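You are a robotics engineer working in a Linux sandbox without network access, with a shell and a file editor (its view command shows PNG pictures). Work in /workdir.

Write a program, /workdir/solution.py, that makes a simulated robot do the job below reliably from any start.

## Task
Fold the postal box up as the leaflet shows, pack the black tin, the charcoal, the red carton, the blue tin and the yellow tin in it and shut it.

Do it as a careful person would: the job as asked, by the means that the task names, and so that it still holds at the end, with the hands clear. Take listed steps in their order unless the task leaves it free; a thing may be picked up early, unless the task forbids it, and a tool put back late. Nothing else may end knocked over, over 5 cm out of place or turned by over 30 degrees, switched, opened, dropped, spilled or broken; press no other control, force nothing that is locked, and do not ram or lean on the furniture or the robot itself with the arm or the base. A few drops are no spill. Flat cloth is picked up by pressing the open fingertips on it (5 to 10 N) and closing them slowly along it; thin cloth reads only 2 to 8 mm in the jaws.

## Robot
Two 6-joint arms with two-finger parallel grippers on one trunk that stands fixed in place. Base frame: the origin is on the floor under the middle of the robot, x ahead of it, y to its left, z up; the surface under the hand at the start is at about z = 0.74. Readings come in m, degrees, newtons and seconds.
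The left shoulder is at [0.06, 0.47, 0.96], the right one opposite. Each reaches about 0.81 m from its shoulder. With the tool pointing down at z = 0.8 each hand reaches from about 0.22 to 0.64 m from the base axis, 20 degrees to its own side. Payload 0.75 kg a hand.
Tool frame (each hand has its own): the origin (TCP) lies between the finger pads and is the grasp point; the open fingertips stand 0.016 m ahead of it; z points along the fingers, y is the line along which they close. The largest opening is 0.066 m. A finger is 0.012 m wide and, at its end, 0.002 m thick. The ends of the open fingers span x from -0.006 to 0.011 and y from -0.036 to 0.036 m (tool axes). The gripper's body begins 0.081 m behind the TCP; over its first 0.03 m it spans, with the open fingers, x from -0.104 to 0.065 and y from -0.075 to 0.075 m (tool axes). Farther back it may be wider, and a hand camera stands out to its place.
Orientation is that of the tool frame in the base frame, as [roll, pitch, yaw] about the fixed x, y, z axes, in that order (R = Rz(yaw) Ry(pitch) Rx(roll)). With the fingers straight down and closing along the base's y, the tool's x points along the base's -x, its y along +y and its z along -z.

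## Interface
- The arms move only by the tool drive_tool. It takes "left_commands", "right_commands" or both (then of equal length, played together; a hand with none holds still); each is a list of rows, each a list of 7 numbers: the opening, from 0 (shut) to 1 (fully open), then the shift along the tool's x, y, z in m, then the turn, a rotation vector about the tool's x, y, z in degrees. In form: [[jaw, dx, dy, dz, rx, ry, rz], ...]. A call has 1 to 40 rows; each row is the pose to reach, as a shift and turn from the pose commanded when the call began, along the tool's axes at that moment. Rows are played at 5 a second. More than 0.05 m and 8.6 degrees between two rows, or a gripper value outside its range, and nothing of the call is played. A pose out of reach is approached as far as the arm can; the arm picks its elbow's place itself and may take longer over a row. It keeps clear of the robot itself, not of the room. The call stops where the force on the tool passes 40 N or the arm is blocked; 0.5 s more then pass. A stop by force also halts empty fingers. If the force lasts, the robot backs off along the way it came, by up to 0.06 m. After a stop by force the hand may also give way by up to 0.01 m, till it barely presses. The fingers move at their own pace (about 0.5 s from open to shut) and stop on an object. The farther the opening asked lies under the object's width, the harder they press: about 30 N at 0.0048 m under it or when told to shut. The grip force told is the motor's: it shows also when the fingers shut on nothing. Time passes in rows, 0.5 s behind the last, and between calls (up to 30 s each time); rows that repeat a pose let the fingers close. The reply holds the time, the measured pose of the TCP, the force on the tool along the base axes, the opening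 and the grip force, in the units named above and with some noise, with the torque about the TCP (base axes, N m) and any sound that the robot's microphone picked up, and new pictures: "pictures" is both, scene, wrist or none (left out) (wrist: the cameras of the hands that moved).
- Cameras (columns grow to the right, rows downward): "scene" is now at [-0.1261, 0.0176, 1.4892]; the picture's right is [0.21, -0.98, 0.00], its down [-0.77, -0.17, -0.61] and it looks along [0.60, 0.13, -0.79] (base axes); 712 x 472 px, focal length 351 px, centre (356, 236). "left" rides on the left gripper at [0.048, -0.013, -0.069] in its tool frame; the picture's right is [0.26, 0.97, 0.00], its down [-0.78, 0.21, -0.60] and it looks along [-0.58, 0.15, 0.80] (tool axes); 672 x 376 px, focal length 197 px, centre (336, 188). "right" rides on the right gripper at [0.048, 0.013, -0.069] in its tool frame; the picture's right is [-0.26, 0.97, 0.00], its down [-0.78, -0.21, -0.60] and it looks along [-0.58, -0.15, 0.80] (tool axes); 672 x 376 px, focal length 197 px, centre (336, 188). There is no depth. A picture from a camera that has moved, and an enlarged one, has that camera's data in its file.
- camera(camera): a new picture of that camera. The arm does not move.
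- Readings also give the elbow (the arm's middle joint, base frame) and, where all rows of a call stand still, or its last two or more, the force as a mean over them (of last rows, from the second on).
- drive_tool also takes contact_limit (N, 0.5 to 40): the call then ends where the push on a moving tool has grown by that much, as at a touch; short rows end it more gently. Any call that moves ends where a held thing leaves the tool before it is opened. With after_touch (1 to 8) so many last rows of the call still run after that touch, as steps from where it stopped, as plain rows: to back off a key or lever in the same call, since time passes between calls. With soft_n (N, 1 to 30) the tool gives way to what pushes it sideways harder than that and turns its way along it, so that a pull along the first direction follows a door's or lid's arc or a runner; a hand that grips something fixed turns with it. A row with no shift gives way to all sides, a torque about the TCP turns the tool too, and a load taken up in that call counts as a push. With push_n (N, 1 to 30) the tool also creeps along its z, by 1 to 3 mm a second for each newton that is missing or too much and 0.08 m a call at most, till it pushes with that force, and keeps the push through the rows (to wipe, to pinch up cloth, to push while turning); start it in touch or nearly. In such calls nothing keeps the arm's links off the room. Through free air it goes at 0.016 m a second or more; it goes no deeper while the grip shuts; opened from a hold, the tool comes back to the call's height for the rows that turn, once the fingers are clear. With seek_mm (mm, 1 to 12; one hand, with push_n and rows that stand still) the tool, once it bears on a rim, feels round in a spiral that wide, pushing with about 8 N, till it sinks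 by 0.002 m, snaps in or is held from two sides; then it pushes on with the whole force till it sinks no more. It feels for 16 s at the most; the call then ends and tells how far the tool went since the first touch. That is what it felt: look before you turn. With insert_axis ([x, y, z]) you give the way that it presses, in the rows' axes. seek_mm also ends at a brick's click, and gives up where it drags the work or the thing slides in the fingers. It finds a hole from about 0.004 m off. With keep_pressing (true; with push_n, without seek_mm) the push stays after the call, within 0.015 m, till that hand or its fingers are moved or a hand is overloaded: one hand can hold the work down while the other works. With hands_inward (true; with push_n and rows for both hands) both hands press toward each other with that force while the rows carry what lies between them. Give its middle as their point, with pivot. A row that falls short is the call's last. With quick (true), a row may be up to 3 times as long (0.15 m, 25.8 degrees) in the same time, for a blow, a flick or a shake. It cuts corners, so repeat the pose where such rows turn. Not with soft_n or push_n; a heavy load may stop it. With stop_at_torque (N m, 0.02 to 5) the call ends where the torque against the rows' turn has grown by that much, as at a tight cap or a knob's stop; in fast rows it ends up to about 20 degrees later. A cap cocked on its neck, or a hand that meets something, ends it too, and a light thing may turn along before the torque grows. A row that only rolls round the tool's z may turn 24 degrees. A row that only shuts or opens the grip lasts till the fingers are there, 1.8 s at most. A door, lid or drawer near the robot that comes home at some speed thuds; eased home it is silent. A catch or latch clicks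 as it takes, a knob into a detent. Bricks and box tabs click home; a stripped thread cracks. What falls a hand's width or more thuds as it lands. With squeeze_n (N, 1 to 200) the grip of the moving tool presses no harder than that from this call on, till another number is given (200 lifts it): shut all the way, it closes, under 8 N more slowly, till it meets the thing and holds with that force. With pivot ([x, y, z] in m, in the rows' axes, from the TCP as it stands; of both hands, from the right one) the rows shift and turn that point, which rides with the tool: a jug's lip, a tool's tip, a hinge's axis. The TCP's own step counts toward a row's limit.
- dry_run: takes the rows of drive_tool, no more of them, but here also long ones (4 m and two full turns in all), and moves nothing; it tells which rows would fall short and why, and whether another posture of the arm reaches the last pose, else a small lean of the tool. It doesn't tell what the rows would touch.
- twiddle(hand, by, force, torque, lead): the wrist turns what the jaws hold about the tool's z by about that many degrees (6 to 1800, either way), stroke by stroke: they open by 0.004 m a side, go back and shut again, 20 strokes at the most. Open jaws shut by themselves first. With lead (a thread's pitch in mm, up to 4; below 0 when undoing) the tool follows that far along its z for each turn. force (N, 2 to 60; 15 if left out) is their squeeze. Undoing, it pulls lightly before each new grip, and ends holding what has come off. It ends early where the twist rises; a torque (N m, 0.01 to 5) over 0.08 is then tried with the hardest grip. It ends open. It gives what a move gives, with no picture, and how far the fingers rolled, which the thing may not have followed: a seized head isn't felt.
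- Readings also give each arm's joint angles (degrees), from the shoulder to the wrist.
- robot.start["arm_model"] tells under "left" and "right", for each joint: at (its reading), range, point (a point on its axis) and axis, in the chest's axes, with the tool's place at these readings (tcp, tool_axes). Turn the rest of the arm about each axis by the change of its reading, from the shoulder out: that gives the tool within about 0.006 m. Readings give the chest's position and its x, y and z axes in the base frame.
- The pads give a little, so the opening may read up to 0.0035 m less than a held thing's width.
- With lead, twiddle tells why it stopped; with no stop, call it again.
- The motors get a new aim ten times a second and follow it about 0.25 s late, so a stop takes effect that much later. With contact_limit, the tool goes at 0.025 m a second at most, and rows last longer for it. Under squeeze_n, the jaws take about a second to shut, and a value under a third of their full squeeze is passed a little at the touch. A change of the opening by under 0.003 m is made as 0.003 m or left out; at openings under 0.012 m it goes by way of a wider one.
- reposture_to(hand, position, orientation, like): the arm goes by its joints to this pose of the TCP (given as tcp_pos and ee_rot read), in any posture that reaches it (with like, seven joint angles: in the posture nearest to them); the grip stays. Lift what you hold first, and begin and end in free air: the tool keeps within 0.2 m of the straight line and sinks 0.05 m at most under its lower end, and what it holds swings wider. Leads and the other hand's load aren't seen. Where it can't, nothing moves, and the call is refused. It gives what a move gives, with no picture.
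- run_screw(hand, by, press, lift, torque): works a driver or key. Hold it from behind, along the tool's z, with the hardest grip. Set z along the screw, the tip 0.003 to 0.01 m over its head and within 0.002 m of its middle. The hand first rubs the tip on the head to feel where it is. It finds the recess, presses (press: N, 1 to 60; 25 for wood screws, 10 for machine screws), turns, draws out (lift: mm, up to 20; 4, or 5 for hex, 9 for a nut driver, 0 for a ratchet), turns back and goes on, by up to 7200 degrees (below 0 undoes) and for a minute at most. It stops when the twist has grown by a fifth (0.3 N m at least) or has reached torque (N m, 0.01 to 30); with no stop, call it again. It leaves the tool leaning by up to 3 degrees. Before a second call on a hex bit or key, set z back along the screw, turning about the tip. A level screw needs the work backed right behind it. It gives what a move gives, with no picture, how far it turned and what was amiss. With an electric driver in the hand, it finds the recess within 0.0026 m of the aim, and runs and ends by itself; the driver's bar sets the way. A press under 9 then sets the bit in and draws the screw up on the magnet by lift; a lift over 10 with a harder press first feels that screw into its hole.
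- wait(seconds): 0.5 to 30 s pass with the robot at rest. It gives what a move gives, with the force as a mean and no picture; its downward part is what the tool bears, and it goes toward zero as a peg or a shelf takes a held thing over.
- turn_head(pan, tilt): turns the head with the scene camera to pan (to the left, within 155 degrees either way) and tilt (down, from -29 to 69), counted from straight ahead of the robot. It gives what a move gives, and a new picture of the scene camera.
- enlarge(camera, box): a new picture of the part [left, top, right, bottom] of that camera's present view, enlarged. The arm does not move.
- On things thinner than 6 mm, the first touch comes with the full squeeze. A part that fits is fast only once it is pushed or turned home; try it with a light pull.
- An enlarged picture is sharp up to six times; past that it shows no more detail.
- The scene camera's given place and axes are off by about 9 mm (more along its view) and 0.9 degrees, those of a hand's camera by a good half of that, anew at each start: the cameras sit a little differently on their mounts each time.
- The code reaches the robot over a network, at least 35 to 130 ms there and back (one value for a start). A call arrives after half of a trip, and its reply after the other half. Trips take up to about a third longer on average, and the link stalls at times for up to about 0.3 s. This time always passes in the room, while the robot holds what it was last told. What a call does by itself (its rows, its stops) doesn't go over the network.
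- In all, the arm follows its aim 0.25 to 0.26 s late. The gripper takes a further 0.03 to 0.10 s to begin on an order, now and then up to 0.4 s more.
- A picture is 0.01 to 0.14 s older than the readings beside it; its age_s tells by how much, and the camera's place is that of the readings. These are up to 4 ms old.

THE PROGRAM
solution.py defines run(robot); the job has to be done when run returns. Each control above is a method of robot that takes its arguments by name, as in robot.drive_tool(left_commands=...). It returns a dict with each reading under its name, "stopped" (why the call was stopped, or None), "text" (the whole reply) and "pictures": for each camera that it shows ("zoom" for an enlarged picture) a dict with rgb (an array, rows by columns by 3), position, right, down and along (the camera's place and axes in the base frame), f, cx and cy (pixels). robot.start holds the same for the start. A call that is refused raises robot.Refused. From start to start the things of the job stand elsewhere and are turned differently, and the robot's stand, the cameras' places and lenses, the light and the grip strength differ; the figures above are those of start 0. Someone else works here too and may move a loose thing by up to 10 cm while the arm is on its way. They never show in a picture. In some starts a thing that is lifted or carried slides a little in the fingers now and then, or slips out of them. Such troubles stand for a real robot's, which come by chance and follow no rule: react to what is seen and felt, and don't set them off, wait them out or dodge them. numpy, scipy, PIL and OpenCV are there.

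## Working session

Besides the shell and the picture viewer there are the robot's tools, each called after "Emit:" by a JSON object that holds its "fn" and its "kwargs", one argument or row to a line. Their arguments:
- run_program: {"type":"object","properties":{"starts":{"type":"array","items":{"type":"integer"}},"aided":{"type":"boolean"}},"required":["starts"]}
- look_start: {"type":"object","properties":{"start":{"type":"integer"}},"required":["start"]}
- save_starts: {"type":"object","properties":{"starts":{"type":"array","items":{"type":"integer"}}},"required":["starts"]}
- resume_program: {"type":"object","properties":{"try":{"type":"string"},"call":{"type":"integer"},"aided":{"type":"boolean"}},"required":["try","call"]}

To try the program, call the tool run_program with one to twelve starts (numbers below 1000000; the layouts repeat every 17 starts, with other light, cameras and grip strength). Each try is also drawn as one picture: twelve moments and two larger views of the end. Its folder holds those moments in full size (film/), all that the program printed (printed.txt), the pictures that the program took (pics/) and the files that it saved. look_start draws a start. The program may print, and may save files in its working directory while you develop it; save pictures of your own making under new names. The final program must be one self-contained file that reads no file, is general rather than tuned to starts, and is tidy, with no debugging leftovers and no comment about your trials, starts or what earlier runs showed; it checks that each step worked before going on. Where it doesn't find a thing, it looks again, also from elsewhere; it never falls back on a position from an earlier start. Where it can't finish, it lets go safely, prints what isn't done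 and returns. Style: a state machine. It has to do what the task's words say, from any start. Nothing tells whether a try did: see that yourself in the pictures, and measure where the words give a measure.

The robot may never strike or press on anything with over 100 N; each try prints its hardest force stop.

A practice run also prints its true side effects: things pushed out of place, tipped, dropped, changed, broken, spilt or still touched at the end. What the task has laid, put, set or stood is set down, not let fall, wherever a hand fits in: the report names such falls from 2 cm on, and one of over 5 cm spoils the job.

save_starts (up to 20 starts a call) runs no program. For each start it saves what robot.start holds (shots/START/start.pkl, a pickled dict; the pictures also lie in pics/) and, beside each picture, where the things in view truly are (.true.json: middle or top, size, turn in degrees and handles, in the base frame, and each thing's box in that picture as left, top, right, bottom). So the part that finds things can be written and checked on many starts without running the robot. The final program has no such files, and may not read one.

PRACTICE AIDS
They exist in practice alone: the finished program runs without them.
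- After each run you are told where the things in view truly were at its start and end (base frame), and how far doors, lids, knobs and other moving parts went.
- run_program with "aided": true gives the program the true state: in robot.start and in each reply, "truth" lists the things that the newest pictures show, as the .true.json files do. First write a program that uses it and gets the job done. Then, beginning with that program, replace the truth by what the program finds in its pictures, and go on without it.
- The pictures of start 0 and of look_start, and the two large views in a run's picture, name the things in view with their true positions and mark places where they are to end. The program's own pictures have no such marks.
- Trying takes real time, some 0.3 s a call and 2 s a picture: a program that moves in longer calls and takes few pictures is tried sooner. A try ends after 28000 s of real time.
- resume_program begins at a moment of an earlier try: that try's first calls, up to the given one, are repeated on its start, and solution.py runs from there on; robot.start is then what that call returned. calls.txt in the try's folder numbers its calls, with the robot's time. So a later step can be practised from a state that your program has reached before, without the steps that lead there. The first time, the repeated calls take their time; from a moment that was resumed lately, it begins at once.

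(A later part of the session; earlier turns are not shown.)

```bash
cd /workdir && sed -n 2150,2640p solution.py
```

```text
    A good that was picked up leaning is held lightly, so that it swivels level as its low end lands.
    """
    down = grip_ways(put)[1]._replace(opening=0)
    with holding(arm):
        if take.good.rise:
            arm.grip(0, squeeze_n=5, carrying=True)
        for height in (0.034, 0.022, 0.011, -0.002):
            arm.move(*[shifted(down, height * Z)] * 2, step=0.006, carrying=True)
            if arm.here.p[2] - arm.way.p[2] > 0.0045:
                break
    short = max(0, arm.here.p[2] - down.p[2] - 0.003)
    arm.move(shifted(down, short * Z))
    return short


def leave_good(arm, put):
    arm.grip(arm.opening + RELEASE + 0.002, squeeze_n=200)
    arm.shift(0.02 * Z, step=0.007)
    arm.move(grip_ways(put)[0]._replace(opening=arm.way.opening))


@contextmanager
def holding(arm):
    """Watch over a carried thing. Once it has slipped out, the hand's way back is straight up."""
    held = arm.opening
    try:
        yield
    finally:
        if arm.opening < held - 0.004:
            rise = max(0, CARRY_LEVEL + 0.03 - arm.tip()[2])
            arm.rig.trail = [{arm: [shifted(arm.here, rise * Z), arm.here]}]
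            raise Setback('it slipped from the fingers')


# ------------------------------------------------------------------ shutting
# The right hand pushes the lid over, then bears on it with one finger and backs the box with the other,
# while a finger of the left hand pushes the flap in behind the front wall.

def on_lid(box, x, along, lid, back=90):
    """A spot on the outside of the lid, and the lid's inward normal."""
    lidded = box.but({'back': back, 'lid': lid})
    return lidded.on('lid', x, LID_Y + along, -CARD / 2), lidded.frame('lid')[0][:, 2]


def swing_ways(box, x, pitch):
    """The shut fingers swing the lid up and forward, and open."""
    ways = []
    for back, lid, along, lean, opening, force in (
            (box['back'] - 14, box['lid'], 0.07, 62, 0, 0), (box['back'], box['lid'], 0.07, 62, 0, 0),
            (62, 15, 0.07, 60, 0, 1.5), (78, 19, 0.068, 57, 0, 2.5), (90, 25, 0.065, 52, 0, 4),
            (90, 38, 0.061, 44, 0, 5), (90, 43, 0.059, 38, OPEN, 5)):
        spot, normal = on_lid(box, x, along, lid, back)
        ways.append(tip_way(spot, tool_axes(-box.y, lean, pitch), opening, 1, force * normal))
    return [shifted(ways[0], 0.05 * box.y), *ways]


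def clamp_way(box, x, pitch, lid, force=5, backing=0):
    """The front finger on the lid and the other one behind the back wall."""
    spot, normal = on_lid(box, x, 0.058, lid)
    lean = math.degrees(math.acos((box(0, HALF_Y + 0.0025) - spot) @ box.y / OPEN))
    return tip_way(spot, tool_axes(-box.y, lean, pitch), OPEN, 1, force * normal - backing * box.y)


def flap_way(box, heading, lid, flap, force=0):
    tucked = box.but({'back': 90, 'lid': lid, 'flap': flap})
    return tip_way(tucked.on('flap', 0, FLAP_Y + 0.027, -CARD / 2), tool_axes(turn(Z, heading) @ box.y, 50), 0, 0,
                   force * tucked.frame('flap')[0][:, 2])


def stop_ways(box, heading):
    """The shut fingers in front of the front wall, to keep the box from sliding."""
    low = tip_way(box(0, -HALF_Y - 0.003, 0.028), tool_axes(turn(Z, heading) @ box.y, 50), 0)
    return [shifted(low, -0.04 * box.y + 0.04 * Z), shifted(low, -0.03 * box.y), low]


def plan_shut(rig, box):
    left, right = rig.left, rig.right
    for heading, left_flip in itertools.product((0, 12, 24), FLIPS):
        pushing = stop_ways(box, heading) + [flap_way(box, heading, 70, a, 7) for a in (30, 106)]
        if left.strain(pushing, left_flip, NOBODY) <= 0:
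            beside = left.body_along(pushing[-1:], left_flip)
            for x, pitch, flip in itertools.product((0, -0.04, 0.03), (0, 10, -10, 16), FLIPS):
                ways = swing_ways(box, x, pitch) + [clamp_way(box, x, pitch, a, 12) for a in (52, 70, 90)]
                if right.strain(ways, flip, beside) <= 0:
                    return heading, left_flip, x, pitch, flip
    raise Setback('the lid is out of reach')


def shut_lid(rig, heading, left_flip, x, pitch, flip):
    left, right, box = rig.left, rig.right, rig.box
    stop, swing = stop_ways(box, heading), swing_ways(box, x, pitch)

    def clamp(*a):
        return clamp_way(box, x, pitch, *a)

    def push(*a):
        return flap_way(box, heading, *a)

    left.jump(stop[0], flip=left_flip)
    left.move(stop[0], *stop, step=0.015)
    right.jump(swing[0], flip=flip)
    right.move(swing[0], swing[0], *swing[:-1], step=0.012)
    right.move(swing[-1], swing[-1], twist=0.7)
    right.move(*[clamp(a) for a in steps(48, 70, 2)], clamp(70))
    left.move(stop[1], *[shifted(push(70, 30), -d * box.y - h * Z) for d, h in ((0.03, 0.02), (0.01, 0), (0, 0))],
              step=0.015)
    shares = np.linspace(0, 1, 8)
    rig.follow({left: [push(70, a) for a in (40, 50, 58)] + [push(70, 62 + 44 * k, 7 * k) for k in (*shares, 1, 1)],
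                right: [clamp(70)] * 3 + [clamp(70, 5 + 2 * k, 5 * k) for k in shares]})
    rig.follow({left: [push(min(a, 77), 106 - 0.6 * (a - 70), 7) for a in steps(70, 81, 1)],
                right: [clamp(a, 7 + 0.4 * (a - 70), 5) for a in (*steps(70, 81, 1), 81, 81)]})
    eased = left.way._replace(wrench=NO_WRENCH)
    rig.follow({left: [shifted(eased, k * (0.4 * Z - box.y)) for k in (0.003, 0.012, 0.03, 0.05)],
                right: [clamp(81, 11, b) for b in (2, 0)]})
    right.move(*[clamp(a, 12) for a in steps(81, 88, 1.5)])
    rig.call('wait', seconds=7)
    right.move(*[shifted(clamp(90, 0), d * box.y + h * Z) for d, h in ((0, 0), (0.006, 0.006), (0.04, 0.07))],
               step=0.015)


# ------------------------------------------------------------ moving the box
# Each fold is within the arms' reach only at some places, so the right hand slides the box there first.

PLACES = np.array(list(itertools.product(np.arange(0.33, 0.5, 0.0125), np.arange(-0.3, 0, 0.008), range(150, 211, 6))))

# Where a step is best done; how near the box may come to other things there, and how far it may overhang the table.
Place = namedtuple('Place', 'x y yaw margin overhang', defaults=[0.008, 0.004])


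def overhang(rig, box):
    return rig.table.edge - box.place('floor', PANELS['floor'].outline)[:, 0].min()


def slide(box, goal):
    """The box at small steps on its way to another place."""
    change = {'x': goal['x'] - box['x'], 'y': goal['y'] - box['y'], 'yaw': wrap(goal['yaw'] - box['yaw'])}
    size = max(math.hypot(change['x'], change['y']) / 0.01, abs(change['yaw']) / 3, 1)
    return [box.but({name: box[name] + t * d for name, d in change.items()}) for t in steps(0, 1, 1 / size)]


def drag_way(box, y, force=0):
    return tip_way(box(0, y, CARD), tool_axes(box.y), 0, force=-force * Z)


def carry_by_side(rig, goal, *grasp):
    arm, box = rig.right, rig.box
    take_side(arm, box, *grasp, [hold_way(goal, *grasp)])
    arm.move(*[hold_way(b, *grasp) for b in slide(box, goal)])
    leave_side(arm)


def carry_by_ear(rig, goal, s, pitch):
    arm, box = rig.right, rig.box
    ways = [wrench_way(b, s, pitch, box['side', s]) for b in slide(box, goal)]
    take_ear(arm, box, s, pitch, ways[-1:])
    arm.move(*ways)
    leave_ear(arm)


def drag(rig, goal, y):
    """Slide the blank, without turning it, under the tips of the shut fingers."""
    arm, box = rig.right, rig.box
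    anchor(arm, [shifted(drag_way(box, y), h * Z) for h in (0.07, 0.009)] + [drag_way(box, y, 9)], None)
    arm.move(*[shifted(arm.way, b.centre - box.centre) for b in slide(box, goal)])
    lift_anchor(arm)


def plan_move(rig, box, goal):
    """The way to move the box, and its arguments: by a standing side, by a raised ear, or by the floor."""
    ends = box, goal
    for s, y, pitch in itertools.product((NEAR, FAR), (0.03, -0.03), (0, 15, 30)):
        if box['side', s] > 70 and rig.right.can([hold_way(b, s, y, pitch, rise=h) for b in ends for h in (0, 0.065)]):
            return carry_by_side, s, y, pitch
    for s, pitch in itertools.product((NEAR, FAR), WRENCH_PITCHES):
        if (box['side', s] < 42 and box['ear', s, BACK] > 15
                and rig.right.can([way for b in ends for way in wrench_ways(b, s, pitch)[:2]])):
            return carry_by_ear, s, pitch
    for y in (0.04, 0.0) if abs(wrap(goal['yaw'] - box['yaw'])) < 0.1 and box['front'] < 30 else ():
        if rig.right.can([shifted(drag_way(b, y, 9), h * Z) for b in ends for h in (0, 0.07)]):
            return drag, y
    raise Setback('the box offers no hold')


def choose_place(rig, liked, plan):
    """The free place nearest to the liked one at which a plan can be made, and how to get the box there; or None."""
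    box = rig.box
    outline = box.local(np.vstack([box.place(name, rim[0][::2]) for name, rim in RIMS.items()]))

    def room(b):
        return min(rig.gap(b.place('floor', outline)) - liked.margin, liked.overhang - overhang(rig, b))

    def works(b):
        with suppress(Setback):
            return plan(rig, b)

    turnable = any(box['side', s] > 70 or box['side', s] < 42 and box['ear', s, BACK] > 15 for s in (NEAR, FAR))
    places = PLACES if turnable else np.unique(PLACES * (1, 1, 0) + (0, 0, box['yaw'] % 360), axis=0)
    places = places[np.argsort(np.linalg.norm((places - liked[:3]) / (0.01, 0.015, 4), axis=1))]
    least, fallback, tried = min(-0.004, room(box) - 0.002), None, 0
    for goal in (box.but(dict(zip(('x', 'y', 'yaw'), place))) for place in places):
        if room(goal) < 0:
            continue
        tried += 1
        if tried > (60 if fallback else 1200):
            break
        if works(goal) and min(map(room, slide(box, goal))) >= least:
            with suppress(Setback):
                move = goal, *plan_move(rig, box, goal)
                fallback = fallback or move
                if all(works(goal.but({'x': goal['x'] + dx, 'y': goal['y'] + dy}))
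                       for dx, dy in ((0.005, -0.004), (-0.005, 0.004), (0.004, 0.005), (-0.004, -0.005))):
                    return move
    return fallback


# ------------------------------------------------------------------- the job

# A step of the job: `place` is where the box best stands for it, and `plan` fits it to a place of the box, or fails.
# A fold also has `act` to carry the plan out, the `outcomes` that it may leave, and the creases that are `loose` in it.
Step = namedtuple('Step', 'name place plan act outcomes loose', defaults=[None, [{}], {}])
SWEPT = {'front': 51, 'top': 51, 'inner': 7}
TRIES = 5


def side_name(s):
    return 'near' if s == NEAR else 'far'


def side_step(box, s):
    """Each of a side's steps wants a place that will do for the ones after it, while there is a hold to move it by."""
    side, ear, name = ('side', s), ('ear', s, BACK), f'{side_name(s)} side'
    place = Place(0.445, -0.175, 184) if s == NEAR else Place(0.375, -0.185, 165)

    def wrench(rig, box):
        plan_side(s, rig, box.but({side: 28}))
        plan_side(s, rig, box.but({side: 55}))
        return plan_wrench(s, rig, box)

    def lift(rig, box):
        if box['side', -s] > 70:
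            wrench(rig, box.but({ear: 28}))
        return plan_lift(s, rig, box)

    if box[side] > 42:
        return Step(f'fold the {name} up', place, partial(plan_side, s), fold_side,
                    [{side: 89, ear: -8, ('ear', s, FRONT): -15}], {side: (18, 110), ear: (-30, 60)})
    if box[side] > 18:
        return Step(f'raise the {name}', place, partial(plan_side, s), fold_side,
                    [{side: 55}], {side: (0, 80), ear: (-5, 60)})
    if box[ear] > 15:
        return Step(f'bend the {name}', place, wrench, wrench_side, [{side: 29}], {side: (0, 40), ear: (0, 60)})
    return Step(f'lift the back ear of the {name}', place, lift, lift_ear, [{ear: 28}], {ear: (0, 60)})


def ear_step(s, t):
    return Step(f'fold in the {side_name(s)} {"back" if t == BACK else "front"} ear', Place(0.372, -0.195, 180),
                partial(plan_ear, s, t), fold_ear, [{('ear', s, t): 0.585 * EAR_TWIST[t]}], {('ear', s, t): (-30, 110)})


def wing_step(s):
    place = Place(0.395, -0.125, 180) if s == NEAR else Place(0.38, -0.12, 162)
    return Step(f'fold in the {side_name(s)} wing', place, partial(plan_wing, s), twist,
                [{('wing', s): 91}], {'back': (20, 90), ('wing', s): (0, 110)})


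SWEEP_STEP = Step('fold the front wall up', Place(0.39, -0.16, 180), plan_sweep, sweep_front,
                  [SWEPT], {'front': (0, 75), 'top': (0, 75)})
TUCK_STEP = Step('fold the inner wall down', Place(0.39, -0.105, 178), plan_tuck, tuck_front,
                 [TUCKED], {'front': (15, 75), 'inner': (0, 75)})
SEAT_STEP = Step('press the tabs home', Place(0.39, -0.12, 180), plan_seat, seat_front)
RAISE_STEP = Step('fold the back wall up', Place(0.395, -0.125, 180), plan_raise, raise_lid,
                  [{'back': 44, 'lid': 10}], {'back': (0, 90), 'lid': (0, 40)})
FLAP_STEP = Step('fold the flap in', Place(0.39, -0.12, 172), plan_flap, twist,
                 [{'flap': 65}], {'back': (20, 90), 'flap': (0, 110)})
RESEAT_STEP = SEAT_STEP._replace(name='press the tabs home again, as holding the wall loosens them')
SHUT_STEP = Step('shut the lid', Place(0.385, -0.1, 182), plan_shut, shut_lid,
                 [{'back': 89, 'lid': 91, 'flap': 87}], {'back': (35, 92), 'lid': (0, 96)})
PACKING_PLACE = Place(0.355, -0.04, 186, margin=0.002, overhang=0.024)


class Job:
    """The state machine. Each state is a method that returns the next one; a Setback leads to `recover`."""

    def __init__(self, robot):
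        self.rig = Rig(robot)
        self.sight = Sight(self.rig)
        self.tries, self.setbacks, self.seatings, self.folded = Counter(), 0, 0, False
        self.step, self.plan, self.guesses, self.loose = None, None, [], {}
        self.packed = {}
        self.after_setback = 'find_box'

    def run(self, state='find_box'):
        while state:
            try:
                state = getattr(self, state)()
            except (Setback, ValueError, cv2.error) as setback:
                print(f'setback: {setback}')
                state = 'recover' if self.attempt('recover', 8 * TRIES) else 'give_up'

    def attempt(self, what, most=TRIES):
        """Count a try; false once there have been too many."""
        self.tries[what] += 1
        return self.tries[what] <= most

    def park(self):
        self.rig.right.park()
        self.rig.left.park()

    def next_fold(self):
        """The leaflet's first step that the box still lacks before it can be packed."""
        box, clicked = self.rig.box, self.rig.clicks > 0
        flat = sorted((s for s in (NEAR, FAR) if box['side', s] < 70),
                      key=lambda s: self.tries['no room', side_step(box, s).name])
        if flat:
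            begun = [s for s in flat if box['side', s] > 18 or box['ear', s, BACK] > 15]
            ready = [s for s in flat if self.plan_for(side_step(box, s))]
            return side_step(box, (begun or ready or flat)[0])
        if box['front'] < 30 and box['top'] < 30:
            for s, t in itertools.product((NEAR, FAR), (BACK, FRONT)):
                if box['ear', s, t] < 65:
                    return ear_step(s, t)
            return SWEEP_STEP
        if box['inner'] < 80 or not clicked and self.tries[TUCK_STEP.name] <= self.seatings:
            return TUCK_STEP
        if not clicked or not self.seatings:
            return SEAT_STEP
        if box['back'] < 28:
            return RAISE_STEP
        for s in (NEAR, FAR):
            if box['wing', s] < 75:
                return wing_step(s)
        if box['flap'] < 45:
            return FLAP_STEP
        return None if self.tries[RESEAT_STEP.name] else RESEAT_STEP

    def place_for(self, step):
        """Where a step is best done. Each time that no room was found for it, less is asked for."""
        slack = 0.006 * self.tries['no room', step.name]
        return step.place._replace(margin=step.place.margin - slack, overhang=step.place.overhang + slack)

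    def plan_for(self, step):
        """The step's plan for the box where it stands, if there is one."""
        with suppress(Setback):
            if overhang(self.rig, self.rig.box) < self.place_for(step).overhang + 0.008:
                return step.plan(self.rig, self.rig.box)
        return None

    def heed(self, doubt):
        """Whether to stop for a doubt about a good. One that keeps coming back is overruled every third time."""
        self.tries[doubt] += 1
        return self.tries[doubt] % 3 > 0

    def is_packed(self, good):
        """Whether a good has been set down in the box and still lies there."""
        box = self.rig.box
        return (good.name in self.packed and clear_of_walls(box, good)
                and np.linalg.norm(box.local(good.centre) - self.packed[good.name]) < 0.014)

    # The states.

    def find_box(self):
        if not self.attempt('find the box'):
            return 'give_up'
        self.park()
        self.sight.find_blank()
        self.sight.map_table()
        return 'measure_arms'

    def measure_arms(self):
        self.sight.calibrate(self.rig.right, 14)
        self.sight.calibrate(self.rig.left, 12)
        self.sight.map_table()
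        self.after_setback, self.guesses = 'look_round', [self.rig.box]
        return 'decide'

    def look(self):
        """See what the last step has done to the box. The more setbacks in a row, the less the guesses count."""
        self.park()
        head_start = 50 / max(1, self.setbacks) ** 2
        self.guesses, self.loose = [self.sight.survey(self.guesses, self.loose, head_start)], {}
        return 'decide'

    def look_round(self):
        """After a setback, a good may be what was in the way."""
        self.look()
        if not self.folded:
            with suppress(Setback):
                self.sight.find_goods()
        return 'decide'

    def decide(self):
        if self.step is SHUT_STEP:
            return None if self.rig.box['back'] + self.rig.box['lid'] > 172 else 'fold'
        self.step = self.next_fold()
        self.folded = self.step is None
        return 'find_goods' if self.folded else 'fold'

    def fold(self):
        step, box = self.step, self.rig.box
        plan = self.plan_for(step)
        if plan is None:
            return 'move_box'
        if not self.attempt(step.name):
            return 'give_up'
        self.guesses, self.loose = [box, *map(box.but, step.outcomes)], step.loose
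        step.act(self.rig, *plan)
        self.guesses, self.setbacks = self.guesses[1:] + self.guesses[:1], 0
        self.seatings += step is SEAT_STEP
        return 'look'

    def move_box(self):
        rig, step = self.rig, self.step
        if not self.attempt(('move', step.name), TRIES + 1):
            return 'give_up'
        choice = choose_place(rig, self.place_for(step), step.plan)
        if choice is None:
            self.tries['no room', step.name] += 1
            return 'decide'
        goal, move, *how = choice
        self.guesses, self.loose = [goal, rig.box], step.loose
        move(rig, goal, *how)
        self.loose, self.setbacks = {}, 0
        rig.goods = {name: carried(good, rig.box, goal) for name, good in rig.goods.items()}
        return 'look'

    def find_goods(self):
        self.sight.find_goods()
        return 'choose_good'

    def choose_good(self):
        """Go on with the first good that isn't packed. One that fell into the box and offers no grip stays there."""
        goods = self.rig.goods.values()
        for good in goods:
            name = f'pack the {good.name}'
            if self.is_packed(good) or self.rig.covers(good) or not self.attempt(name, 3 * TRIES):
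                continue
            if pairs := ways_to_pack(self.rig, good):
                self.step = Step(name, PACKING_PLACE, partial(plan_good, pairs))
                self.plan = self.plan_for(self.step)
                return 'move_box' if self.attempt('bring the box to the goods', 1) or not self.plan else 'reach'
        if not all(map(self.rig.box.holds, goods)):
            raise Setback('a good offers no grip')
        self.step = SHUT_STEP
        return 'fold'

    def reach(self):
        take = self.plan[0]
        name = take.good.name
        reach_for(self.rig.left, take)
        seen = self.sight.at_hand(take.good)
        if seen is None and self.heed(('gone', name)):
            raise Setback(f'the {name} is not where it was')
        if seen and not lies_ready(take, seen) and self.heed(('shifted', name)):
            self.rig.goods[name] = seen
            return 'choose_good'
        return 'pack'

    def pack(self):
        arm, (take, put) = self.rig.left, self.plan
        name = take.good.name
        self.packed.pop(name, None)
        grip_good(arm, take)
        before = self.sight.hand_view(arm)
        carry_good(arm, take, put)
        same = sameness(before, self.sight.hand_view(arm), take.good)
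        if same < 0.4 and self.heed(('slid', name)):
            raise Setback(f'the {name} has slid in the fingers')
        short = lower_good(arm, take, put)
        if short > 0.025 or short > 0.005 and self.heed(('blocked', name)):
            raise Setback(f'something is in the way of the {name}')
        leave_good(arm, put)
        self.rig.goods[name], self.packed[name] = put.good, self.rig.box.local(put.good.centre)
        return 'look'

    def recover(self):
        self.setbacks += 1
        self.rig.back_out()
        return self.after_setback

    def give_up(self):
        self.rig.back_out()
        for arm in (self.rig.right, self.rig.left):
            with suppress(Setback):
                arm.park()
        undone = [] if self.folded else ['folding the box up']
        undone += [f'packing the {name}' for name in GOODS if name not in self.packed]
        print(f'not done: {", ".join([*undone, "shutting the lid"])}')


def run(robot):
    Job(robot).run()
```

```bash
cd /workdir && cp solution.py bak/final_101.py
```

```text
(no output)
```

Emit:
{"fn": "run_program", "kwargs": {
  "starts": [145,144,141,147,136,137,138,139]
}}

```text
start 145: the program ran to its end; ended at 1292 s after 748 calls; force stops 0; side effects: none; picture: runs/101_start145/film.png
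truly, at the start (base frame, m): postal box middle [0.359, -0.234, 0.741], turned 161.0 degrees; black tin middle [0.529, 0.054, 0.758], turned -78.0 degrees; postal box inside top [0.358, -0.236, 0.743], turned 161.0 degrees; charcoal middle [0.454, 0.047, 0.758], turned -86.0 degrees; red carton middle [0.389, 0.041, 0.757], turned -92.0 degrees; blue tin middle [0.321, 0.072, 0.758], turned -85.0 degrees; yellow tin middle [0.298, -0.001, 0.758], turned -85.0 degrees; postal box back wall middle [0.324, -0.334, 0.741], turned to -0.0 degrees (shut 90.0, open 0.0); postal box right side middle [0.245, -0.195, 0.741], turned to 0.0 degrees (shut 90.0, open 0.0); postal box front wall middle [0.393, -0.134, 0.741], turned to -0.0 degrees (shut 90.0, open 0.0); postal box left side middle [0.473, -0.274, 0.741], turned to 0.0 degrees (shut 90.0, open 0.0); postal box wall top middle [0.402, -0.109, 0.741], turned to -0.0 degrees (shut 90.0, open 0.0); postal box right back ear middle [0.21, -0.294, 0.741], turned to 0.0 degrees (shut 90.0, open 0.0); postal box left back ear middle [0.438, -0.373, 0.741], turned to 0.0 degrees (shut 90.0, open 0.0); postal box right front ear middle [0.28, -0.093, 0.741], turned to -0.0 degrees (shut 90.0, open 0.0); postal box inner wall middle [0.411, -0.083, 0.741], turned to -0.0 degrees (shut 90.0, open 0.0)
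truly, at the end (base frame, m): postal box middle [0.369, -0.114, 0.741], turned -174.0 degrees; black tin middle [0.395, -0.146, 0.753], turned -88.0 degrees; postal box inside top [0.369, -0.116, 0.743], turned -174.0 degrees; charcoal middle [0.435, -0.14, 0.753], turned -88.0 degrees; red carton middle [0.318, -0.147, 0.752], turned -85.0 degrees; blue tin middle [0.374, -0.07, 0.753], turned -78.0 degrees; yellow tin middle [0.319, -0.077, 0.753], turned -78.0 degrees; wing nut middle [0.285, 0.442, 0.749], turned -90.0 degrees; wing nut middle [0.285, 0.508, 0.749], turned -90.0 degrees; ledge peg middle [0.283, 0.39, 0.747], turned -90.0 degrees; ledge peg middle [0.283, 0.56, 0.747], turned -90.0 degrees; weighted easel sole middle [0.435, 0.475, 0.754], turned -90.0 degrees; folded yellow painting shirt middle [0.41, -0.725, 0.771], turned -89.0 degrees; picture clamp middle [0.288, 0.633, 0.749], turned -90.0 degrees; folded yellow painting shirt middle [0.42, -0.72, 0.75], turned -91.0 degrees; easel foot middle [0.45, 0.32, 0.766], turned -90.0 degrees
truly, parts that move: postal box back wall turns from 90 (shut) to 0 (open) degrees: -0 at the start, -1 to 90.5 on the way, 87.4 at the end; postal box right side turns from 90 (shut) to 0 (open) degrees: 0 at the start, -0.2 to 149.2 on the way, 89.7 at the end; postal box front wall turns from 90 (shut) to 0 (open) degrees: -0 at the start, -2 to 90.5 on the way, 89.4 at the end; postal box left side turns from 90 (shut) to 0 (open) degrees: 0 at the start, -0.1 to 152.3 on the way, 90 at the end; postal box wall top turns from 90 (shut) to 0 (open) degrees: -0 at the start, -0.3 to 98.1 on the way, 93.2 at the end; postal box right back ear turns from 90 (shut) to 0 (open) degrees: 0 at the start, -32.7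 to 154 on the way, 89.5 at the end; postal box left back ear turns from 90 (shut) to 0 (open) degrees: 0 at the start, -43.8 to 153.2 on the way, 89.4 at the end; postal box right front ear turns from 90 (shut) to 0 (open) degrees: -0 at the start, -31.1 to 147.6 on the way, 89.6 at the end
setback: it slipped from the fingers
setback: it slipped from the fingers
setback: the charcoal is not where it was
setback: the charcoal is not where it was
setback: the fingers missed the charcoal
setback: the charcoal is not where it was
setback: the charcoal is not where it was
setback: the fingers missed the charcoal
setback: the charcoal is not where it was
setback: the charcoal is not where it was
setback: the fingers missed the charcoal
setback: the charcoal is not where it was
setback: the charcoal is not where it was
setback: the fingers missed the charcoal
setback: the charcoal is not where it was
setback: the charcoal is not where it was

start 144: the program ran to its end; ended at 1071 s after 586 calls; force stops 0; side effects: none; picture: runs/101_start144/film.png
truly, at the start (base frame, m): postal box middle [0.499, -0.282, 0.741], turned -158.0 degrees; black tin middle [0.599, 0.057, 0.758], turned -83.0 degrees; postal box inside top [0.499, -0.284, 0.743], turned -158.0 degrees; charcoal middle [0.524, 0.057, 0.758], turned -91.0 degrees; red carton middle [0.459, 0.058, 0.757], turned -97.0 degrees; blue tin middle [0.394, 0.094, 0.758], turned -90.0 degrees; yellow tin middle [0.364, 0.024, 0.758], turned -90.0 degrees; postal box right side middle [0.387, -0.327, 0.741], turned to 0.0 degrees (shut 90.0, open 0.0); postal box right front ear middle [0.347, -0.228, 0.741], turned to -0.0 degrees (shut 90.0, open 0.0); mast knob middle [0.357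, 0.715, 0.748], turned -90.0 degrees; picture clamp middle [0.388, 0.633, 0.749], turned -90.0 degrees; postal box front wall middle [0.459, -0.184, 0.741], turned to -0.0 degrees (shut 90.0, open 0.0); postal box wall top middle [0.449, -0.159, 0.741], turned to -0.0 degrees (shut 90.0, open 0.0); postal box inner wall middle [0.439, -0.134, 0.741], turned to 0.0 degrees (shut 90.0, open 0.0); postal box right back ear middle [0.426, -0.425, 0.741], turned to 0.0 degrees (shut 90.0, open 0.0); ledge peg middle [0.384, 0.56, 0.747], turned -90.0 degrees
truly, at the end (base frame, m): postal box middle [0.393, -0.105, 0.741], turned 180.0 degrees; black tin middle [0.392, -0.135, 0.753], turned -90.0 degrees; charcoal middle [0.451, -0.124, 0.753], turned -90.0 degrees; red carton middle [0.34, -0.13, 0.752], turned -90.0 degrees; blue tin middle [0.401, -0.061, 0.753], turned -90.0 degrees; yellow tin middle [0.345, -0.06, 0.753], turned -91.0 degrees; wing nut middle [0.385, 0.442, 0.749], turned -90.0 degrees; wing nut middle [0.385, 0.508, 0.749], turned -90.0 degrees; ledge peg middle [0.384, 0.39, 0.747], turned -90.0 degrees; ledge peg middle [0.384, 0.56, 0.747], turned -90.0 degrees; picture clamp middle [0.388, 0.633, 0.749], turned -90.0 degrees; top rail middle [0.4, 0.25, 0.746], turned -90.0 degrees; weighted easel sole middle [0.535, 0.475, 0.754], turned -90.0 degrees; folded yellow painting shirt middle [0.51, -0.725, 0.771], turned -89.0 degrees; mast knob middle [0.357, 0.715, 0.748], turned -90.0 degrees; folded yellow painting shirt middle [0.52, -0.721, 0.75], turned -91.0 degrees
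truly, parts that move: postal box right side turns from 90 (shut) to 0 (open) degrees: 0 at the start, -1.2 to 149.1 on the way, 89.9 at the end; postal box right front ear turns from 90 (shut) to 0 (open) degrees: -0 at the start, -30.8 to 146.4 on the way, 89.6 at the end; postal box front wall turns from 90 (shut) to 0 (open) degrees: -0 at the start, -1 to 90.5 on the way, 89.4 at the end; postal box wall top turns from 90 (shut) to 0 (open) degrees: -0 at the start, -0.3 to 97.1 on the way, 93.1 at the end; postal box inner wall turns from 90 (shut) to 0 (open) degrees: 0 at the start, 0 to 110.8 on the way, 86.1 at the end; postal box right back ear turns from 90 (shut) to 0 (open) degrees: 0 at the start, -32.1 to 153.5 on the way, 89.5 at the end; postal box right lid wing turns from 90 (shut) to 0 (open) degrees: 0 at the start, 0 to 150.8 on the way, 88.5 at the end; postal box back wall turns from 90 (shut) to 0 (open) degrees: -0 at the start, -1.3 to 90.5 on the way, 87.4 at the end

start 141: the program ran to its end; ended at 1063 s after 561 calls; force stops 0; side effects: none; picture: runs/101_start141/film.png
truly, at the start (base frame, m): postal box middle [0.385, -0.185, 0.741], turned 172.0 degrees; black tin middle [0.53, 0.088, 0.758], turned -81.0 degrees; postal box inside top [0.385, -0.186, 0.743], turned 172.0 degrees; charcoal middle [0.455, 0.085, 0.758], turned -88.0 degrees; red carton middle [0.39, 0.083, 0.757], turned -95.0 degrees; blue tin middle [0.324, 0.116, 0.758], turned -88.0 degrees; yellow tin middle [0.296, 0.045, 0.758], turned -88.0 degrees; postal box right front ear middle [0.28, -0.062, 0.741], turned to -0.0 degrees (shut 90.0, open 0.0); postal box front wall middle [0.399, -0.08, 0.741], turned to -0.0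 degrees (shut 90.0, open 0.0); postal box right side middle [0.265, -0.169, 0.741], turned to 0.0 degrees (shut 90.0, open 0.0); postal box wall top middle [0.403, -0.053, 0.741], turned to -0.0 degrees (shut 90.0, open 0.0); postal box inner wall middle [0.406, -0.026, 0.741], turned to -0.0 degrees (shut 90.0, open 0.0); postal box right back ear middle [0.252, -0.273, 0.741], turned to 0.0 degrees (shut 90.0, open 0.0); postal box back wall middle [0.371, -0.29, 0.741], turned to -0.0 degrees (shut 90.0, open 0.0); postal box left front ear middle [0.519, -0.094, 0.741], turned to -0.0 degrees (shut 90.0, open 0.0); postal box left side middle [0.505, -0.201, 0.741], turned to 0.0 degrees (shut 90.0, open 0.0)
truly, at the end (base frame, m): postal box middle [0.361, -0.069, 0.741], turned -179.0 degrees; black tin middle [0.362, -0.097, 0.753], turned -88.0 degrees; postal box inside top [0.361, -0.071, 0.743], turned -179.0 degrees; charcoal middle [0.422, -0.091, 0.753], turned -88.0 degrees; red carton middle [0.306, -0.096, 0.752], turned -88.0 degrees; blue tin middle [0.369, -0.026, 0.753], turned -86.0 degrees; yellow tin middle [0.314, -0.029, 0.753], turned -86.0 degrees; ledge peg middle [0.284, 0.44, 0.747], turned -90.0 degrees; wing nut middle [0.285, 0.492, 0.749], turned -90.0 degrees; wing nut middle [0.285, 0.558, 0.749], turned -90.0 degrees; folded yellow painting shirt middle [0.41, -0.675, 0.771], turned -89.0 degrees; weighted easel sole middle [0.435, 0.525, 0.754], turned -90.0 degrees; folded yellow painting shirt middle [0.42, -0.671, 0.75], turned -91.0 degrees; top rail middle [0.3, 0.3, 0.746], turned -90.0 degrees; ledge peg middle [0.284, 0.61, 0.747], turned -90.0 degrees; easel foot middle [0.45, 0.37, 0.766], turned -90.0 degrees
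truly, parts that move: postal box right front ear turns from 90 (shut) to 0 (open) degrees: -0 at the start, -35.7 to 146 on the way, 89.6 at the end; postal box front wall turns from 90 (shut) to 0 (open) degrees: -0 at the start, -3 to 90.8 on the way, 89.4 at the end; postal box right side turns from 90 (shut) to 0 (open) degrees: 0 at the start, -1.1 to 150.3 on the way, 89.8 at the end; postal box wall top turns from 90 (shut) to 0 (open) degrees: -0 at the start, -0.2 to 97.5 on the way, 94.4 at the end; postal box inner wall turns from 90 (shut) to 0 (open) degrees: -0 at the start, -0 to 110.8 on the way, 84.7 at the end; postal box right back ear turns from 90 (shut) to 0 (open) degrees: 0 at the start, -37 to 154.7 on the way, 89.8 at the end; postal box back wall turns from 90 (shut) to 0 (open) degrees: -0 at the start, -1.1 to 90.5 on the way, 87.3 at the end; postal box left front ear turns from 90 (shut) to 0 (open) degrees: -0 at the start, -42.4 to 145.8 on the way, 89.6 at the end

start 147: the program ran to its end; ended at 1039 s after 570 calls; force stops 0; side effects: none; picture: runs/101_start147/film.png
truly, at the start (base frame, m): postal box middle [0.351, -0.198, 0.741], turned 154.0 degrees; black tin middle [0.517, 0.104, 0.758], turned -81.0 degrees; postal box inside top [0.351, -0.2, 0.743], turned 154.0 degrees; charcoal middle [0.442, 0.102, 0.758], turned -88.0 degrees; red carton middle [0.377, 0.099, 0.757], turned -95.0 degrees; blue tin middle [0.311, 0.133, 0.758], turned -88.0 degrees; yellow tin middle [0.283, 0.062, 0.758], turned -88.0 degrees; order board middle [0.397, 0.1, 0.744], turned -88.0 degrees; postal box right side middle [0.243, -0.145, 0.741], turned to 0.0 degrees (shut 90.0, open 0.0); postal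 box front wall middle [0.398, -0.103, 0.741], turned to -0.0 degrees (shut 90.0, open 0.0); postal box right front ear middle [0.291, -0.049, 0.741], turned to -0.0 degrees (shut 90.0, open 0.0); picture ledge middle [0.455, 0.222, 0.748], turned 0.0 degrees; postal box wall top middle [0.41, -0.079, 0.741], turned to -0.0 degrees (shut 90.0, open 0.0); top rail middle [0.3, 0.3, 0.746], turned -90.0 degrees; postal box back wall middle [0.305, -0.293, 0.741], turned to -0.0 degrees (shut 90.0, open 0.0); postal box inner wall middle [0.422, -0.055, 0.741], turned to -0.0 degrees (shut 90.0, open 0.0)
truly, at the end (base frame, m): postal box middle [0.35, -0.057, 0.741], turned -179.0 degrees; black tin middle [0.35, -0.082, 0.753], turned -88.0 degrees; postal box inside top [0.35, -0.059, 0.743], turned -179.0 degrees; charcoal middle [0.408, -0.077, 0.753], turned -88.0 degrees; red carton middle [0.297, -0.083, 0.752], turned -89.0 degrees; blue tin middle [0.36, -0.014, 0.753], turned -88.0 degrees; yellow tin middle [0.304, -0.014, 0.753], turned -87.0 degrees; wing nut middle [0.285, 0.492, 0.749], turned -90.0 degrees; ledge peg middle [0.284, 0.44, 0.747], turned -90.0 degrees; wing nut middle [0.285, 0.558, 0.749], turned -90.0 degrees; folded yellow painting shirt middle [0.41, -0.675, 0.771], turned -89.0 degrees; ledge peg middle [0.284, 0.61, 0.747], turned -90.0 degrees; folded yellow painting shirt middle [0.42, -0.671, 0.75], turned -91.0 degrees; weighted easel sole middle [0.435, 0.525, 0.754], turned -90.0 degrees; top rail middle [0.3, 0.3, 0.746], turned -90.0 degrees; easel foot middle [0.45, 0.37, 0.766], turned -90.0 degrees
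truly, parts that move: postal box right side turns from 90 (shut) to 0 (open) degrees: 0 at the start, -0.5 to 149.4 on the way, 90.1 at the end; postal box front wall turns from 90 (shut) to 0 (open) degrees: -0 at the start, -1.9 to 90.5 on the way, 89.4 at the end; postal box right front ear turns from 90 (shut) to 0 (open) degrees: -0 at the start, -32.1 to 146.4 on the way, 89.6 at the end; postal box wall top turns from 90 (shut) to 0 (open) degrees: -0 at the start, -0.3 to 97.2 on the way, 94 at the end; postal box back wall turns from 90 (shut) to 0 (open) degrees: -0 at the start, -1.1 to 90.5 on the way, 87.4 at the end; postal box inner wall turns from 90 (shut) to 0 (open) degrees: -0 at the start, -0 to 110.2 on the way, 85.1 at the end; postal box lid flap turns from 90 (shut) to 0 (open) degrees: 0 at the start, -19.6 to 117.5 on the way, 86.5 at the end; postal box left lid wing turns from 90 (shut) to 0 (open) degrees: 0 at the start, 0 to 149.2 on the way, 88.2 at the end
setback: it slipped from the fingers

start 136: the program ran to its end; ended at 1077 s after 556 calls; force stops 0; side effects: none; picture: runs/101_start136/film.png
truly, at the start (base frame, m): postal box middle [0.397, -0.122, 0.741], turned 153.0 degrees; black tin middle [0.518, 0.158, 0.758], turned -79.0 degrees; postal box inside top [0.397, -0.123, 0.743], turned 153.0 degrees; charcoal middle [0.443, 0.153, 0.758], turned -87.0 degrees; red carton middle [0.378, 0.149, 0.757], turned -93.0 degrees; blue tin middle [0.311, 0.18, 0.758], turned -86.0 degrees; yellow tin middle [0.286, 0.108, 0.758], turned -86.0 degrees; order board middle [0.398, 0.15, 0.744], turned -86.0 degrees; picture ledge middle [0.455, 0.272, 0.748], turned 0.0 degrees; postal box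 right front ear middle [0.338, 0.028, 0.741], turned to -0.0 degrees (shut 90.0, open 0.0); top rail middle [0.3, 0.35, 0.746], turned -90.0 degrees; easel upright middle [0.456, 0.363, 0.749], turned -90.0 degrees; postal box inner wall middle [0.469, 0.022, 0.741], turned to 0.0 degrees (shut 90.0, open 0.0); postal box wall top middle [0.457, -0.003, 0.741], turned to -0.0 degrees (shut 90.0, open 0.0); postal box right side middle [0.289, -0.068, 0.741], turned to 0.0 degrees (shut 90.0, open 0.0); postal box right back ear middle [0.243, -0.162, 0.741], turned to 0.0 degrees (shut 90.0, open 0.0)
truly, at the end (base frame, m): postal box middle [0.357, -0.038, 0.741], turned -174.0 degrees; black tin middle [0.36, -0.069, 0.753], turned -84.0 degrees; postal box inside top [0.357, -0.04, 0.743], turned -174.0 degrees; charcoal middle [0.418, -0.059, 0.753], turned -84.0 degrees; red carton middle [0.306, -0.072, 0.752], turned -84.0 degrees; blue tin middle [0.363, 0.001, 0.753], turned -80.0 degrees; yellow tin middle [0.308, -0.001, 0.753], turned -80.0 degrees; ledge peg middle [0.284, 0.49, 0.747], turned -90.0 degrees; wing nut middle [0.285, 0.542, 0.749], turned -90.0 degrees; folded yellow painting shirt middle [0.41, -0.625, 0.771], turned -89.0 degrees; top rail middle [0.3, 0.35, 0.746], turned -90.0 degrees; folded yellow painting shirt middle [0.42, -0.621, 0.75], turned -91.0 degrees; wing nut middle [0.285, 0.608, 0.749], turned -90.0 degrees; easel foot middle [0.45, 0.42, 0.766], turned -90.0 degrees; weighted easel sole middle [0.435, 0.575, 0.754], turned -90.0 degrees; easel upright middle [0.456, 0.363, 0.749], turned -90.0 degrees
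truly, parts that move: postal box right front ear turns from 90 (shut) to 0 (open) degrees: -0 at the start, -29.7 to 146.3 on the way, 89.6 at the end; postal box inner wall turns from 90 (shut) to 0 (open) degrees: 0 at the start, 0 to 109.8 on the way, 85.4 at the end; postal box wall top turns from 90 (shut) to 0 (open) degrees: -0 at the start, -0.3 to 97.1 on the way, 93.7 at the end; postal box right side turns from 90 (shut) to 0 (open) degrees: 0 at the start, -0.8 to 148.8 on the way, 90.3 at the end; postal box right back ear turns from 90 (shut) to 0 (open) degrees: 0 at the start, -31.3 to 154.4 on the way, 89.5 at the end; postal box lid flap turns from 90 (shut) to 0 (open) degrees: 0 at the start, -19.2 to 118.9 on the way, 85.2 at the end; postal box front wall turns from 90 (shut) to 0 (open) degrees: -0 at the start, -1.3 to 90.5 on the way, 89.4 at the end; postal box back wall turns from 90 (shut) to 0 (open) degrees: -0 at the start, -1 to 90.5 on the way, 87.5 at the end

start 137: the program ran to its end; ended at 1053 s after 563 calls; force stops 0; side effects: none; picture: runs/101_start137/film.png
truly, at the start (base frame, m): postal box middle [0.39, -0.136, 0.741], turned 177.0 degrees; black tin middle [0.525, 0.187, 0.758], turned -83.0 degrees; postal box inside top [0.39, -0.138, 0.743], turned 177.0 degrees; charcoal middle [0.45, 0.187, 0.758], turned -90.0 degrees; red carton middle [0.385, 0.186, 0.757], turned -97.0 degrees; blue tin middle [0.32, 0.222, 0.758], turned -90.0 degrees; yellow tin middle [0.29, 0.152, 0.758], turned -90.0 degrees; picture ledge middle [0.455, 0.322, 0.748], turned 0.0 degrees; easel upright middle [0.456, 0.413, 0.749], turned -90.0 degrees; postal box right front ear middle [0.276, -0.022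, 0.741], turned to -0.0 degrees (shut 90.0, open 0.0); postal box right side middle [0.269, -0.129, 0.741], turned to 0.0 degrees (shut 90.0, open 0.0); easel foot middle [0.45, 0.47, 0.766], turned -90.0 degrees; top rail middle [0.3, 0.4, 0.746], turned -90.0 degrees; order board middle [0.405, 0.187, 0.744], turned -90.0 degrees; postal box front wall middle [0.396, -0.031, 0.741], turned to -0.0 degrees (shut 90.0, open 0.0); postal box wall top middle [0.398, -0.003, 0.741], turned to -0.0 degrees (shut 90.0, open 0.0)
truly, at the end (base frame, m): postal box middle [0.359, -0.038, 0.741], turned -174.0 degrees; black tin middle [0.362, -0.068, 0.753], turned -84.0 degrees; postal box inside top [0.359, -0.039, 0.743], turned -174.0 degrees; charcoal middle [0.421, -0.058, 0.753], turned -84.0 degrees; red carton middle [0.309, -0.075, 0.752], turned -82.0 degrees; blue tin middle [0.365, 0.006, 0.753], turned -83.0 degrees; yellow tin middle [0.309, -0.004, 0.753], turned -83.0 degrees; folded yellow painting shirt middle [0.41, -0.577, 0.771], turned -89.0 degrees; top rail middle [0.3, 0.4, 0.746], turned -90.0 degrees; ledge peg middle [0.284, 0.54, 0.747], turned -90.0 degrees; folded yellow painting shirt middle [0.42, -0.574, 0.75], turned -92.0 degrees; wing nut middle [0.285, 0.592, 0.749], turned -90.0 degrees; easel foot middle [0.45, 0.47, 0.766], turned -90.0 degrees; easel upright middle [0.456, 0.413, 0.749], turned -90.0 degrees; wing nut middle [0.285, 0.658, 0.749], turned -90.0 degrees; weighted easel sole middle [0.435, 0.625, 0.754], turned -90.0 degrees
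truly, parts that move: postal box right front ear turns from 90 (shut) to 0 (open) degrees: -0 at the start, -35.9 to 146.5 on the way, 89.6 at the end; postal box right side turns from 90 (shut) to 0 (open) degrees: 0 at the start, -0.2 to 150.3 on the way, 90 at the end; postal box front wall turns from 90 (shut) to 0 (open) degrees: -0 at the start, -5.3 to 90.5 on the way, 89.4 at the end; postal box wall top turns from 90 (shut) to 0 (open) degrees: -0 at the start, -0.3 to 96.9 on the way, 94.3 at the end; postal box lid flap turns from 90 (shut) to 0 (open) degrees: 0 at the start, -18 to 117.2 on the way, 85.9 at the end; postal box right lid wing turns from 90 (shut) to 0 (open) degrees: 0 at the start, 0 to 149.6 on the way, 88.4 at the end; postal box left back ear turns from 90 (shut) to 0 (open) degrees: 0 at the start, -34.6 to 152.1 on the way, 89.4 at the end; postal box back wall turns from 90 (shut) to 0 (open) degrees: -0 at the start, -1.4 to 90.5 on the way, 87.4 at the end

start 138: the program ran to its end; ended at 1147 s after 601 calls; force stops 0; side effects: none; picture: runs/101_start138/film.png
truly, at the start (base frame, m): postal box middle [0.443, -0.089, 0.741], turned -180.0 degrees; black tin middle [0.576, 0.196, 0.758], turned -84.0 degrees; postal box inside top [0.443, -0.091, 0.743], turned -180.0 degrees; charcoal middle [0.501, 0.197, 0.758], turned -91.0 degrees; red carton middle [0.436, 0.198, 0.757], turned -98.0 degrees; blue tin middle [0.371, 0.235, 0.758], turned -91.0 degrees; yellow tin middle [0.34, 0.165, 0.758], turned -91.0 degrees; picture ledge middle [0.505, 0.322, 0.748], turned 0.0 degrees; top rail middle [0.35, 0.4, 0.746], turned -90.0 degrees; order board middle [0.456, 0.198, 0.744], turned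 -91.0 degrees; easel upright middle [0.506, 0.413, 0.749], turned -90.0 degrees; postal box right side middle [0.323, -0.09, 0.741], turned to 0.0 degrees (shut 90.0, open 0.0); postal box right front ear middle [0.322, 0.017, 0.741], turned to -0.0 degrees (shut 90.0, open 0.0); easel foot middle [0.5, 0.47, 0.766], turned -90.0 degrees; postal box right back ear middle [0.324, -0.195, 0.741], turned to 0.0 degrees (shut 90.0, open 0.0); postal box front wall middle [0.442, 0.017, 0.741], turned to -0.0 degrees (shut 90.0, open 0.0)
truly, at the end (base frame, m): postal box middle [0.365, -0.04, 0.741], turned -174.0 degrees; black tin middle [0.368, -0.065, 0.753], turned -85.0 degrees; postal box inside top [0.365, -0.041, 0.743], turned -174.0 degrees; charcoal middle [0.426, -0.057, 0.753], turned -84.0 degrees; red carton middle [0.314, -0.069, 0.752], turned -84.0 degrees; blue tin middle [0.371, 0.004, 0.753], turned -85.0 degrees; yellow tin middle [0.316, -0.001, 0.753], turned -86.0 degrees; top rail middle [0.35, 0.4, 0.746], turned -90.0 degrees; ledge peg middle [0.334, 0.54, 0.747], turned -90.0 degrees; folded yellow painting shirt middle [0.46, -0.575, 0.771], turned -89.0 degrees; wing nut middle [0.335, 0.592, 0.749], turned -90.0 degrees; folded yellow painting shirt middle [0.47, -0.571, 0.75], turned -91.0 degrees; easel foot middle [0.5, 0.47, 0.766], turned -90.0 degrees; wing nut middle [0.335, 0.658, 0.749], turned -90.0 degrees; easel upright middle [0.506, 0.413, 0.749], turned -90.0 degrees; weighted easel sole middle [0.485, 0.625, 0.754], turned -90.0 degrees
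truly, parts that move: postal box right side turns from 90 (shut) to 0 (open) degrees: 0 at the start, -0.7 to 150 on the way, 89.7 at the end; postal box right front ear turns from 90 (shut) to 0 (open) degrees: -0 at the start, -34.6 to 146.5 on the way, 89.6 at the end; postal box right back ear turns from 90 (shut) to 0 (open) degrees: 0 at the start, -35.9 to 154.1 on the way, 89.5 at the end; postal box front wall turns from 90 (shut) to 0 (open) degrees: -0 at the start, -1.4 to 90.5 on the way, 89.4 at the end; postal box lid flap turns from 90 (shut) to 0 (open) degrees: 0 at the start, -18.1 to 118.1 on the way, 86.7 at the end; postal box inner wall turns from 90 (shut) to 0 (open) degrees: 0 at the start, 0 to 109.9 on the way, 88.1 at the end; postal box left back ear turns from 90 (shut) to 0 (open) degrees: 0 at the start, -36.6 to 154.1 on the way, 89.4 at the end; postal box back wall turns from 90 (shut) to 0 (open) degrees: -0 at the start, -1.4 to 90.5 on the way, 87.4 at the end
setback: a hand fell short of its path

start 139: the program ran to its end; ended at 1048 s after 561 calls; force stops 0; side effects: none; picture: runs/101_start139/film.png
truly, at the start (base frame, m): postal box middle [0.441, -0.193, 0.742], turned -150.0 degrees; black tin middle [0.546, 0.134, 0.758], turned -84.0 degrees; postal box inside top [0.442, -0.195, 0.743], turned -150.0 degrees; charcoal middle [0.471, 0.135, 0.758], turned -91.0 degrees; red carton middle [0.406, 0.135, 0.757], turned -98.0 degrees; blue tin middle [0.342, 0.172, 0.758], turned -91.0 degrees; yellow tin middle [0.311, 0.103, 0.758], turned -91.0 degrees; postal box right front ear middle [0.283, -0.162, 0.742], turned to -0.0 degrees (shut 90.0, open 0.0); postal box front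 wall middle [0.387, -0.102, 0.742], turned to -0.0 degrees (shut 90.0, open 0.0); order board middle [0.426, 0.135, 0.744], turned -91.0 degrees; postal box wall top middle [0.373, -0.079, 0.742], turned to 0.0 degrees (shut 90.0, open 0.0); postal box right side middle [0.337, -0.255, 0.742], turned to -0.0 degrees (shut 90.0, open 0.0); postal box inner wall middle [0.36, -0.055, 0.742], turned to 0.0 degrees (shut 90.0, open 0.0); top rail middle [0.35, 0.35, 0.746], turned -90.0 degrees; postal box right back ear middle [0.391, -0.345, 0.741], turned to 0.0 degrees (shut 90.0, open 0.0); picture ledge middle [0.505, 0.272, 0.748], turned 0.0 degrees
truly, at the end (base frame, m): postal box middle [0.356, -0.042, 0.741], turned -175.0 degrees; black tin middle [0.359, -0.071, 0.753], turned -86.0 degrees; postal box inside top [0.356, -0.044, 0.743], turned -175.0 degrees; charcoal middle [0.418, -0.063, 0.753], turned -85.0 degrees; red carton middle [0.304, -0.074, 0.752], turned -85.0 degrees; blue tin middle [0.363, 0.001, 0.753], turned -87.0 degrees; yellow tin middle [0.305, -0.003, 0.753], turned -86.0 degrees; ledge peg middle [0.333, 0.49, 0.747], turned -90.0 degrees; wing nut middle [0.335, 0.542, 0.749], turned -90.0 degrees; top rail middle [0.35, 0.35, 0.746], turned -90.0 degrees; folded yellow painting shirt middle [0.46, -0.625, 0.771], turned -89.0 degrees; wing nut middle [0.335, 0.608, 0.749], turned -90.0 degrees; folded yellow painting shirt middle [0.47, -0.62, 0.75], turned -91.0 degrees; ledge peg middle [0.333, 0.66, 0.747], turned -90.0 degrees; easel foot middle [0.5, 0.42, 0.766], turned -90.0 degrees; weighted easel sole middle [0.485, 0.575, 0.754], turned -90.0 degrees
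truly, parts that move: postal box right front ear turns from 90 (shut) to 0 (open) degrees: -0 at the start, -42 to 147.4 on the way, 89.6 at the end; postal box front wall turns from 90 (shut) to 0 (open) degrees: -0 at the start, -2.2 to 90.5 on the way, 89.4 at the end; postal box wall top turns from 90 (shut) to 0 (open) degrees: 0 at the start, -0.3 to 98 on the way, 94.3 at the end; postal box right side turns from 90 (shut) to 0 (open) degrees: -0 at the start, -0.4 to 152 on the way, 90 at the end; postal box inner wall turns from 90 (shut) to 0 (open) degrees: 0 at the start, 0 to 111 on the way, 84.8 at the end; postal box right back ear turns from 90 (shut) to 0 (open) degrees: 0 at the start, -42.7 to 153.2 on the way, 89.5 at the end; postal box right lid wing turns from 90 (shut) to 0 (open) degrees: 0 at the start, 0 to 151.7 on the way, 89.7 at the end; postal box back wall turns from 90 (shut) to 0 (open) degrees: 0 at the start, -1.1 to 90.5 on the way, 87.5 at the end
```

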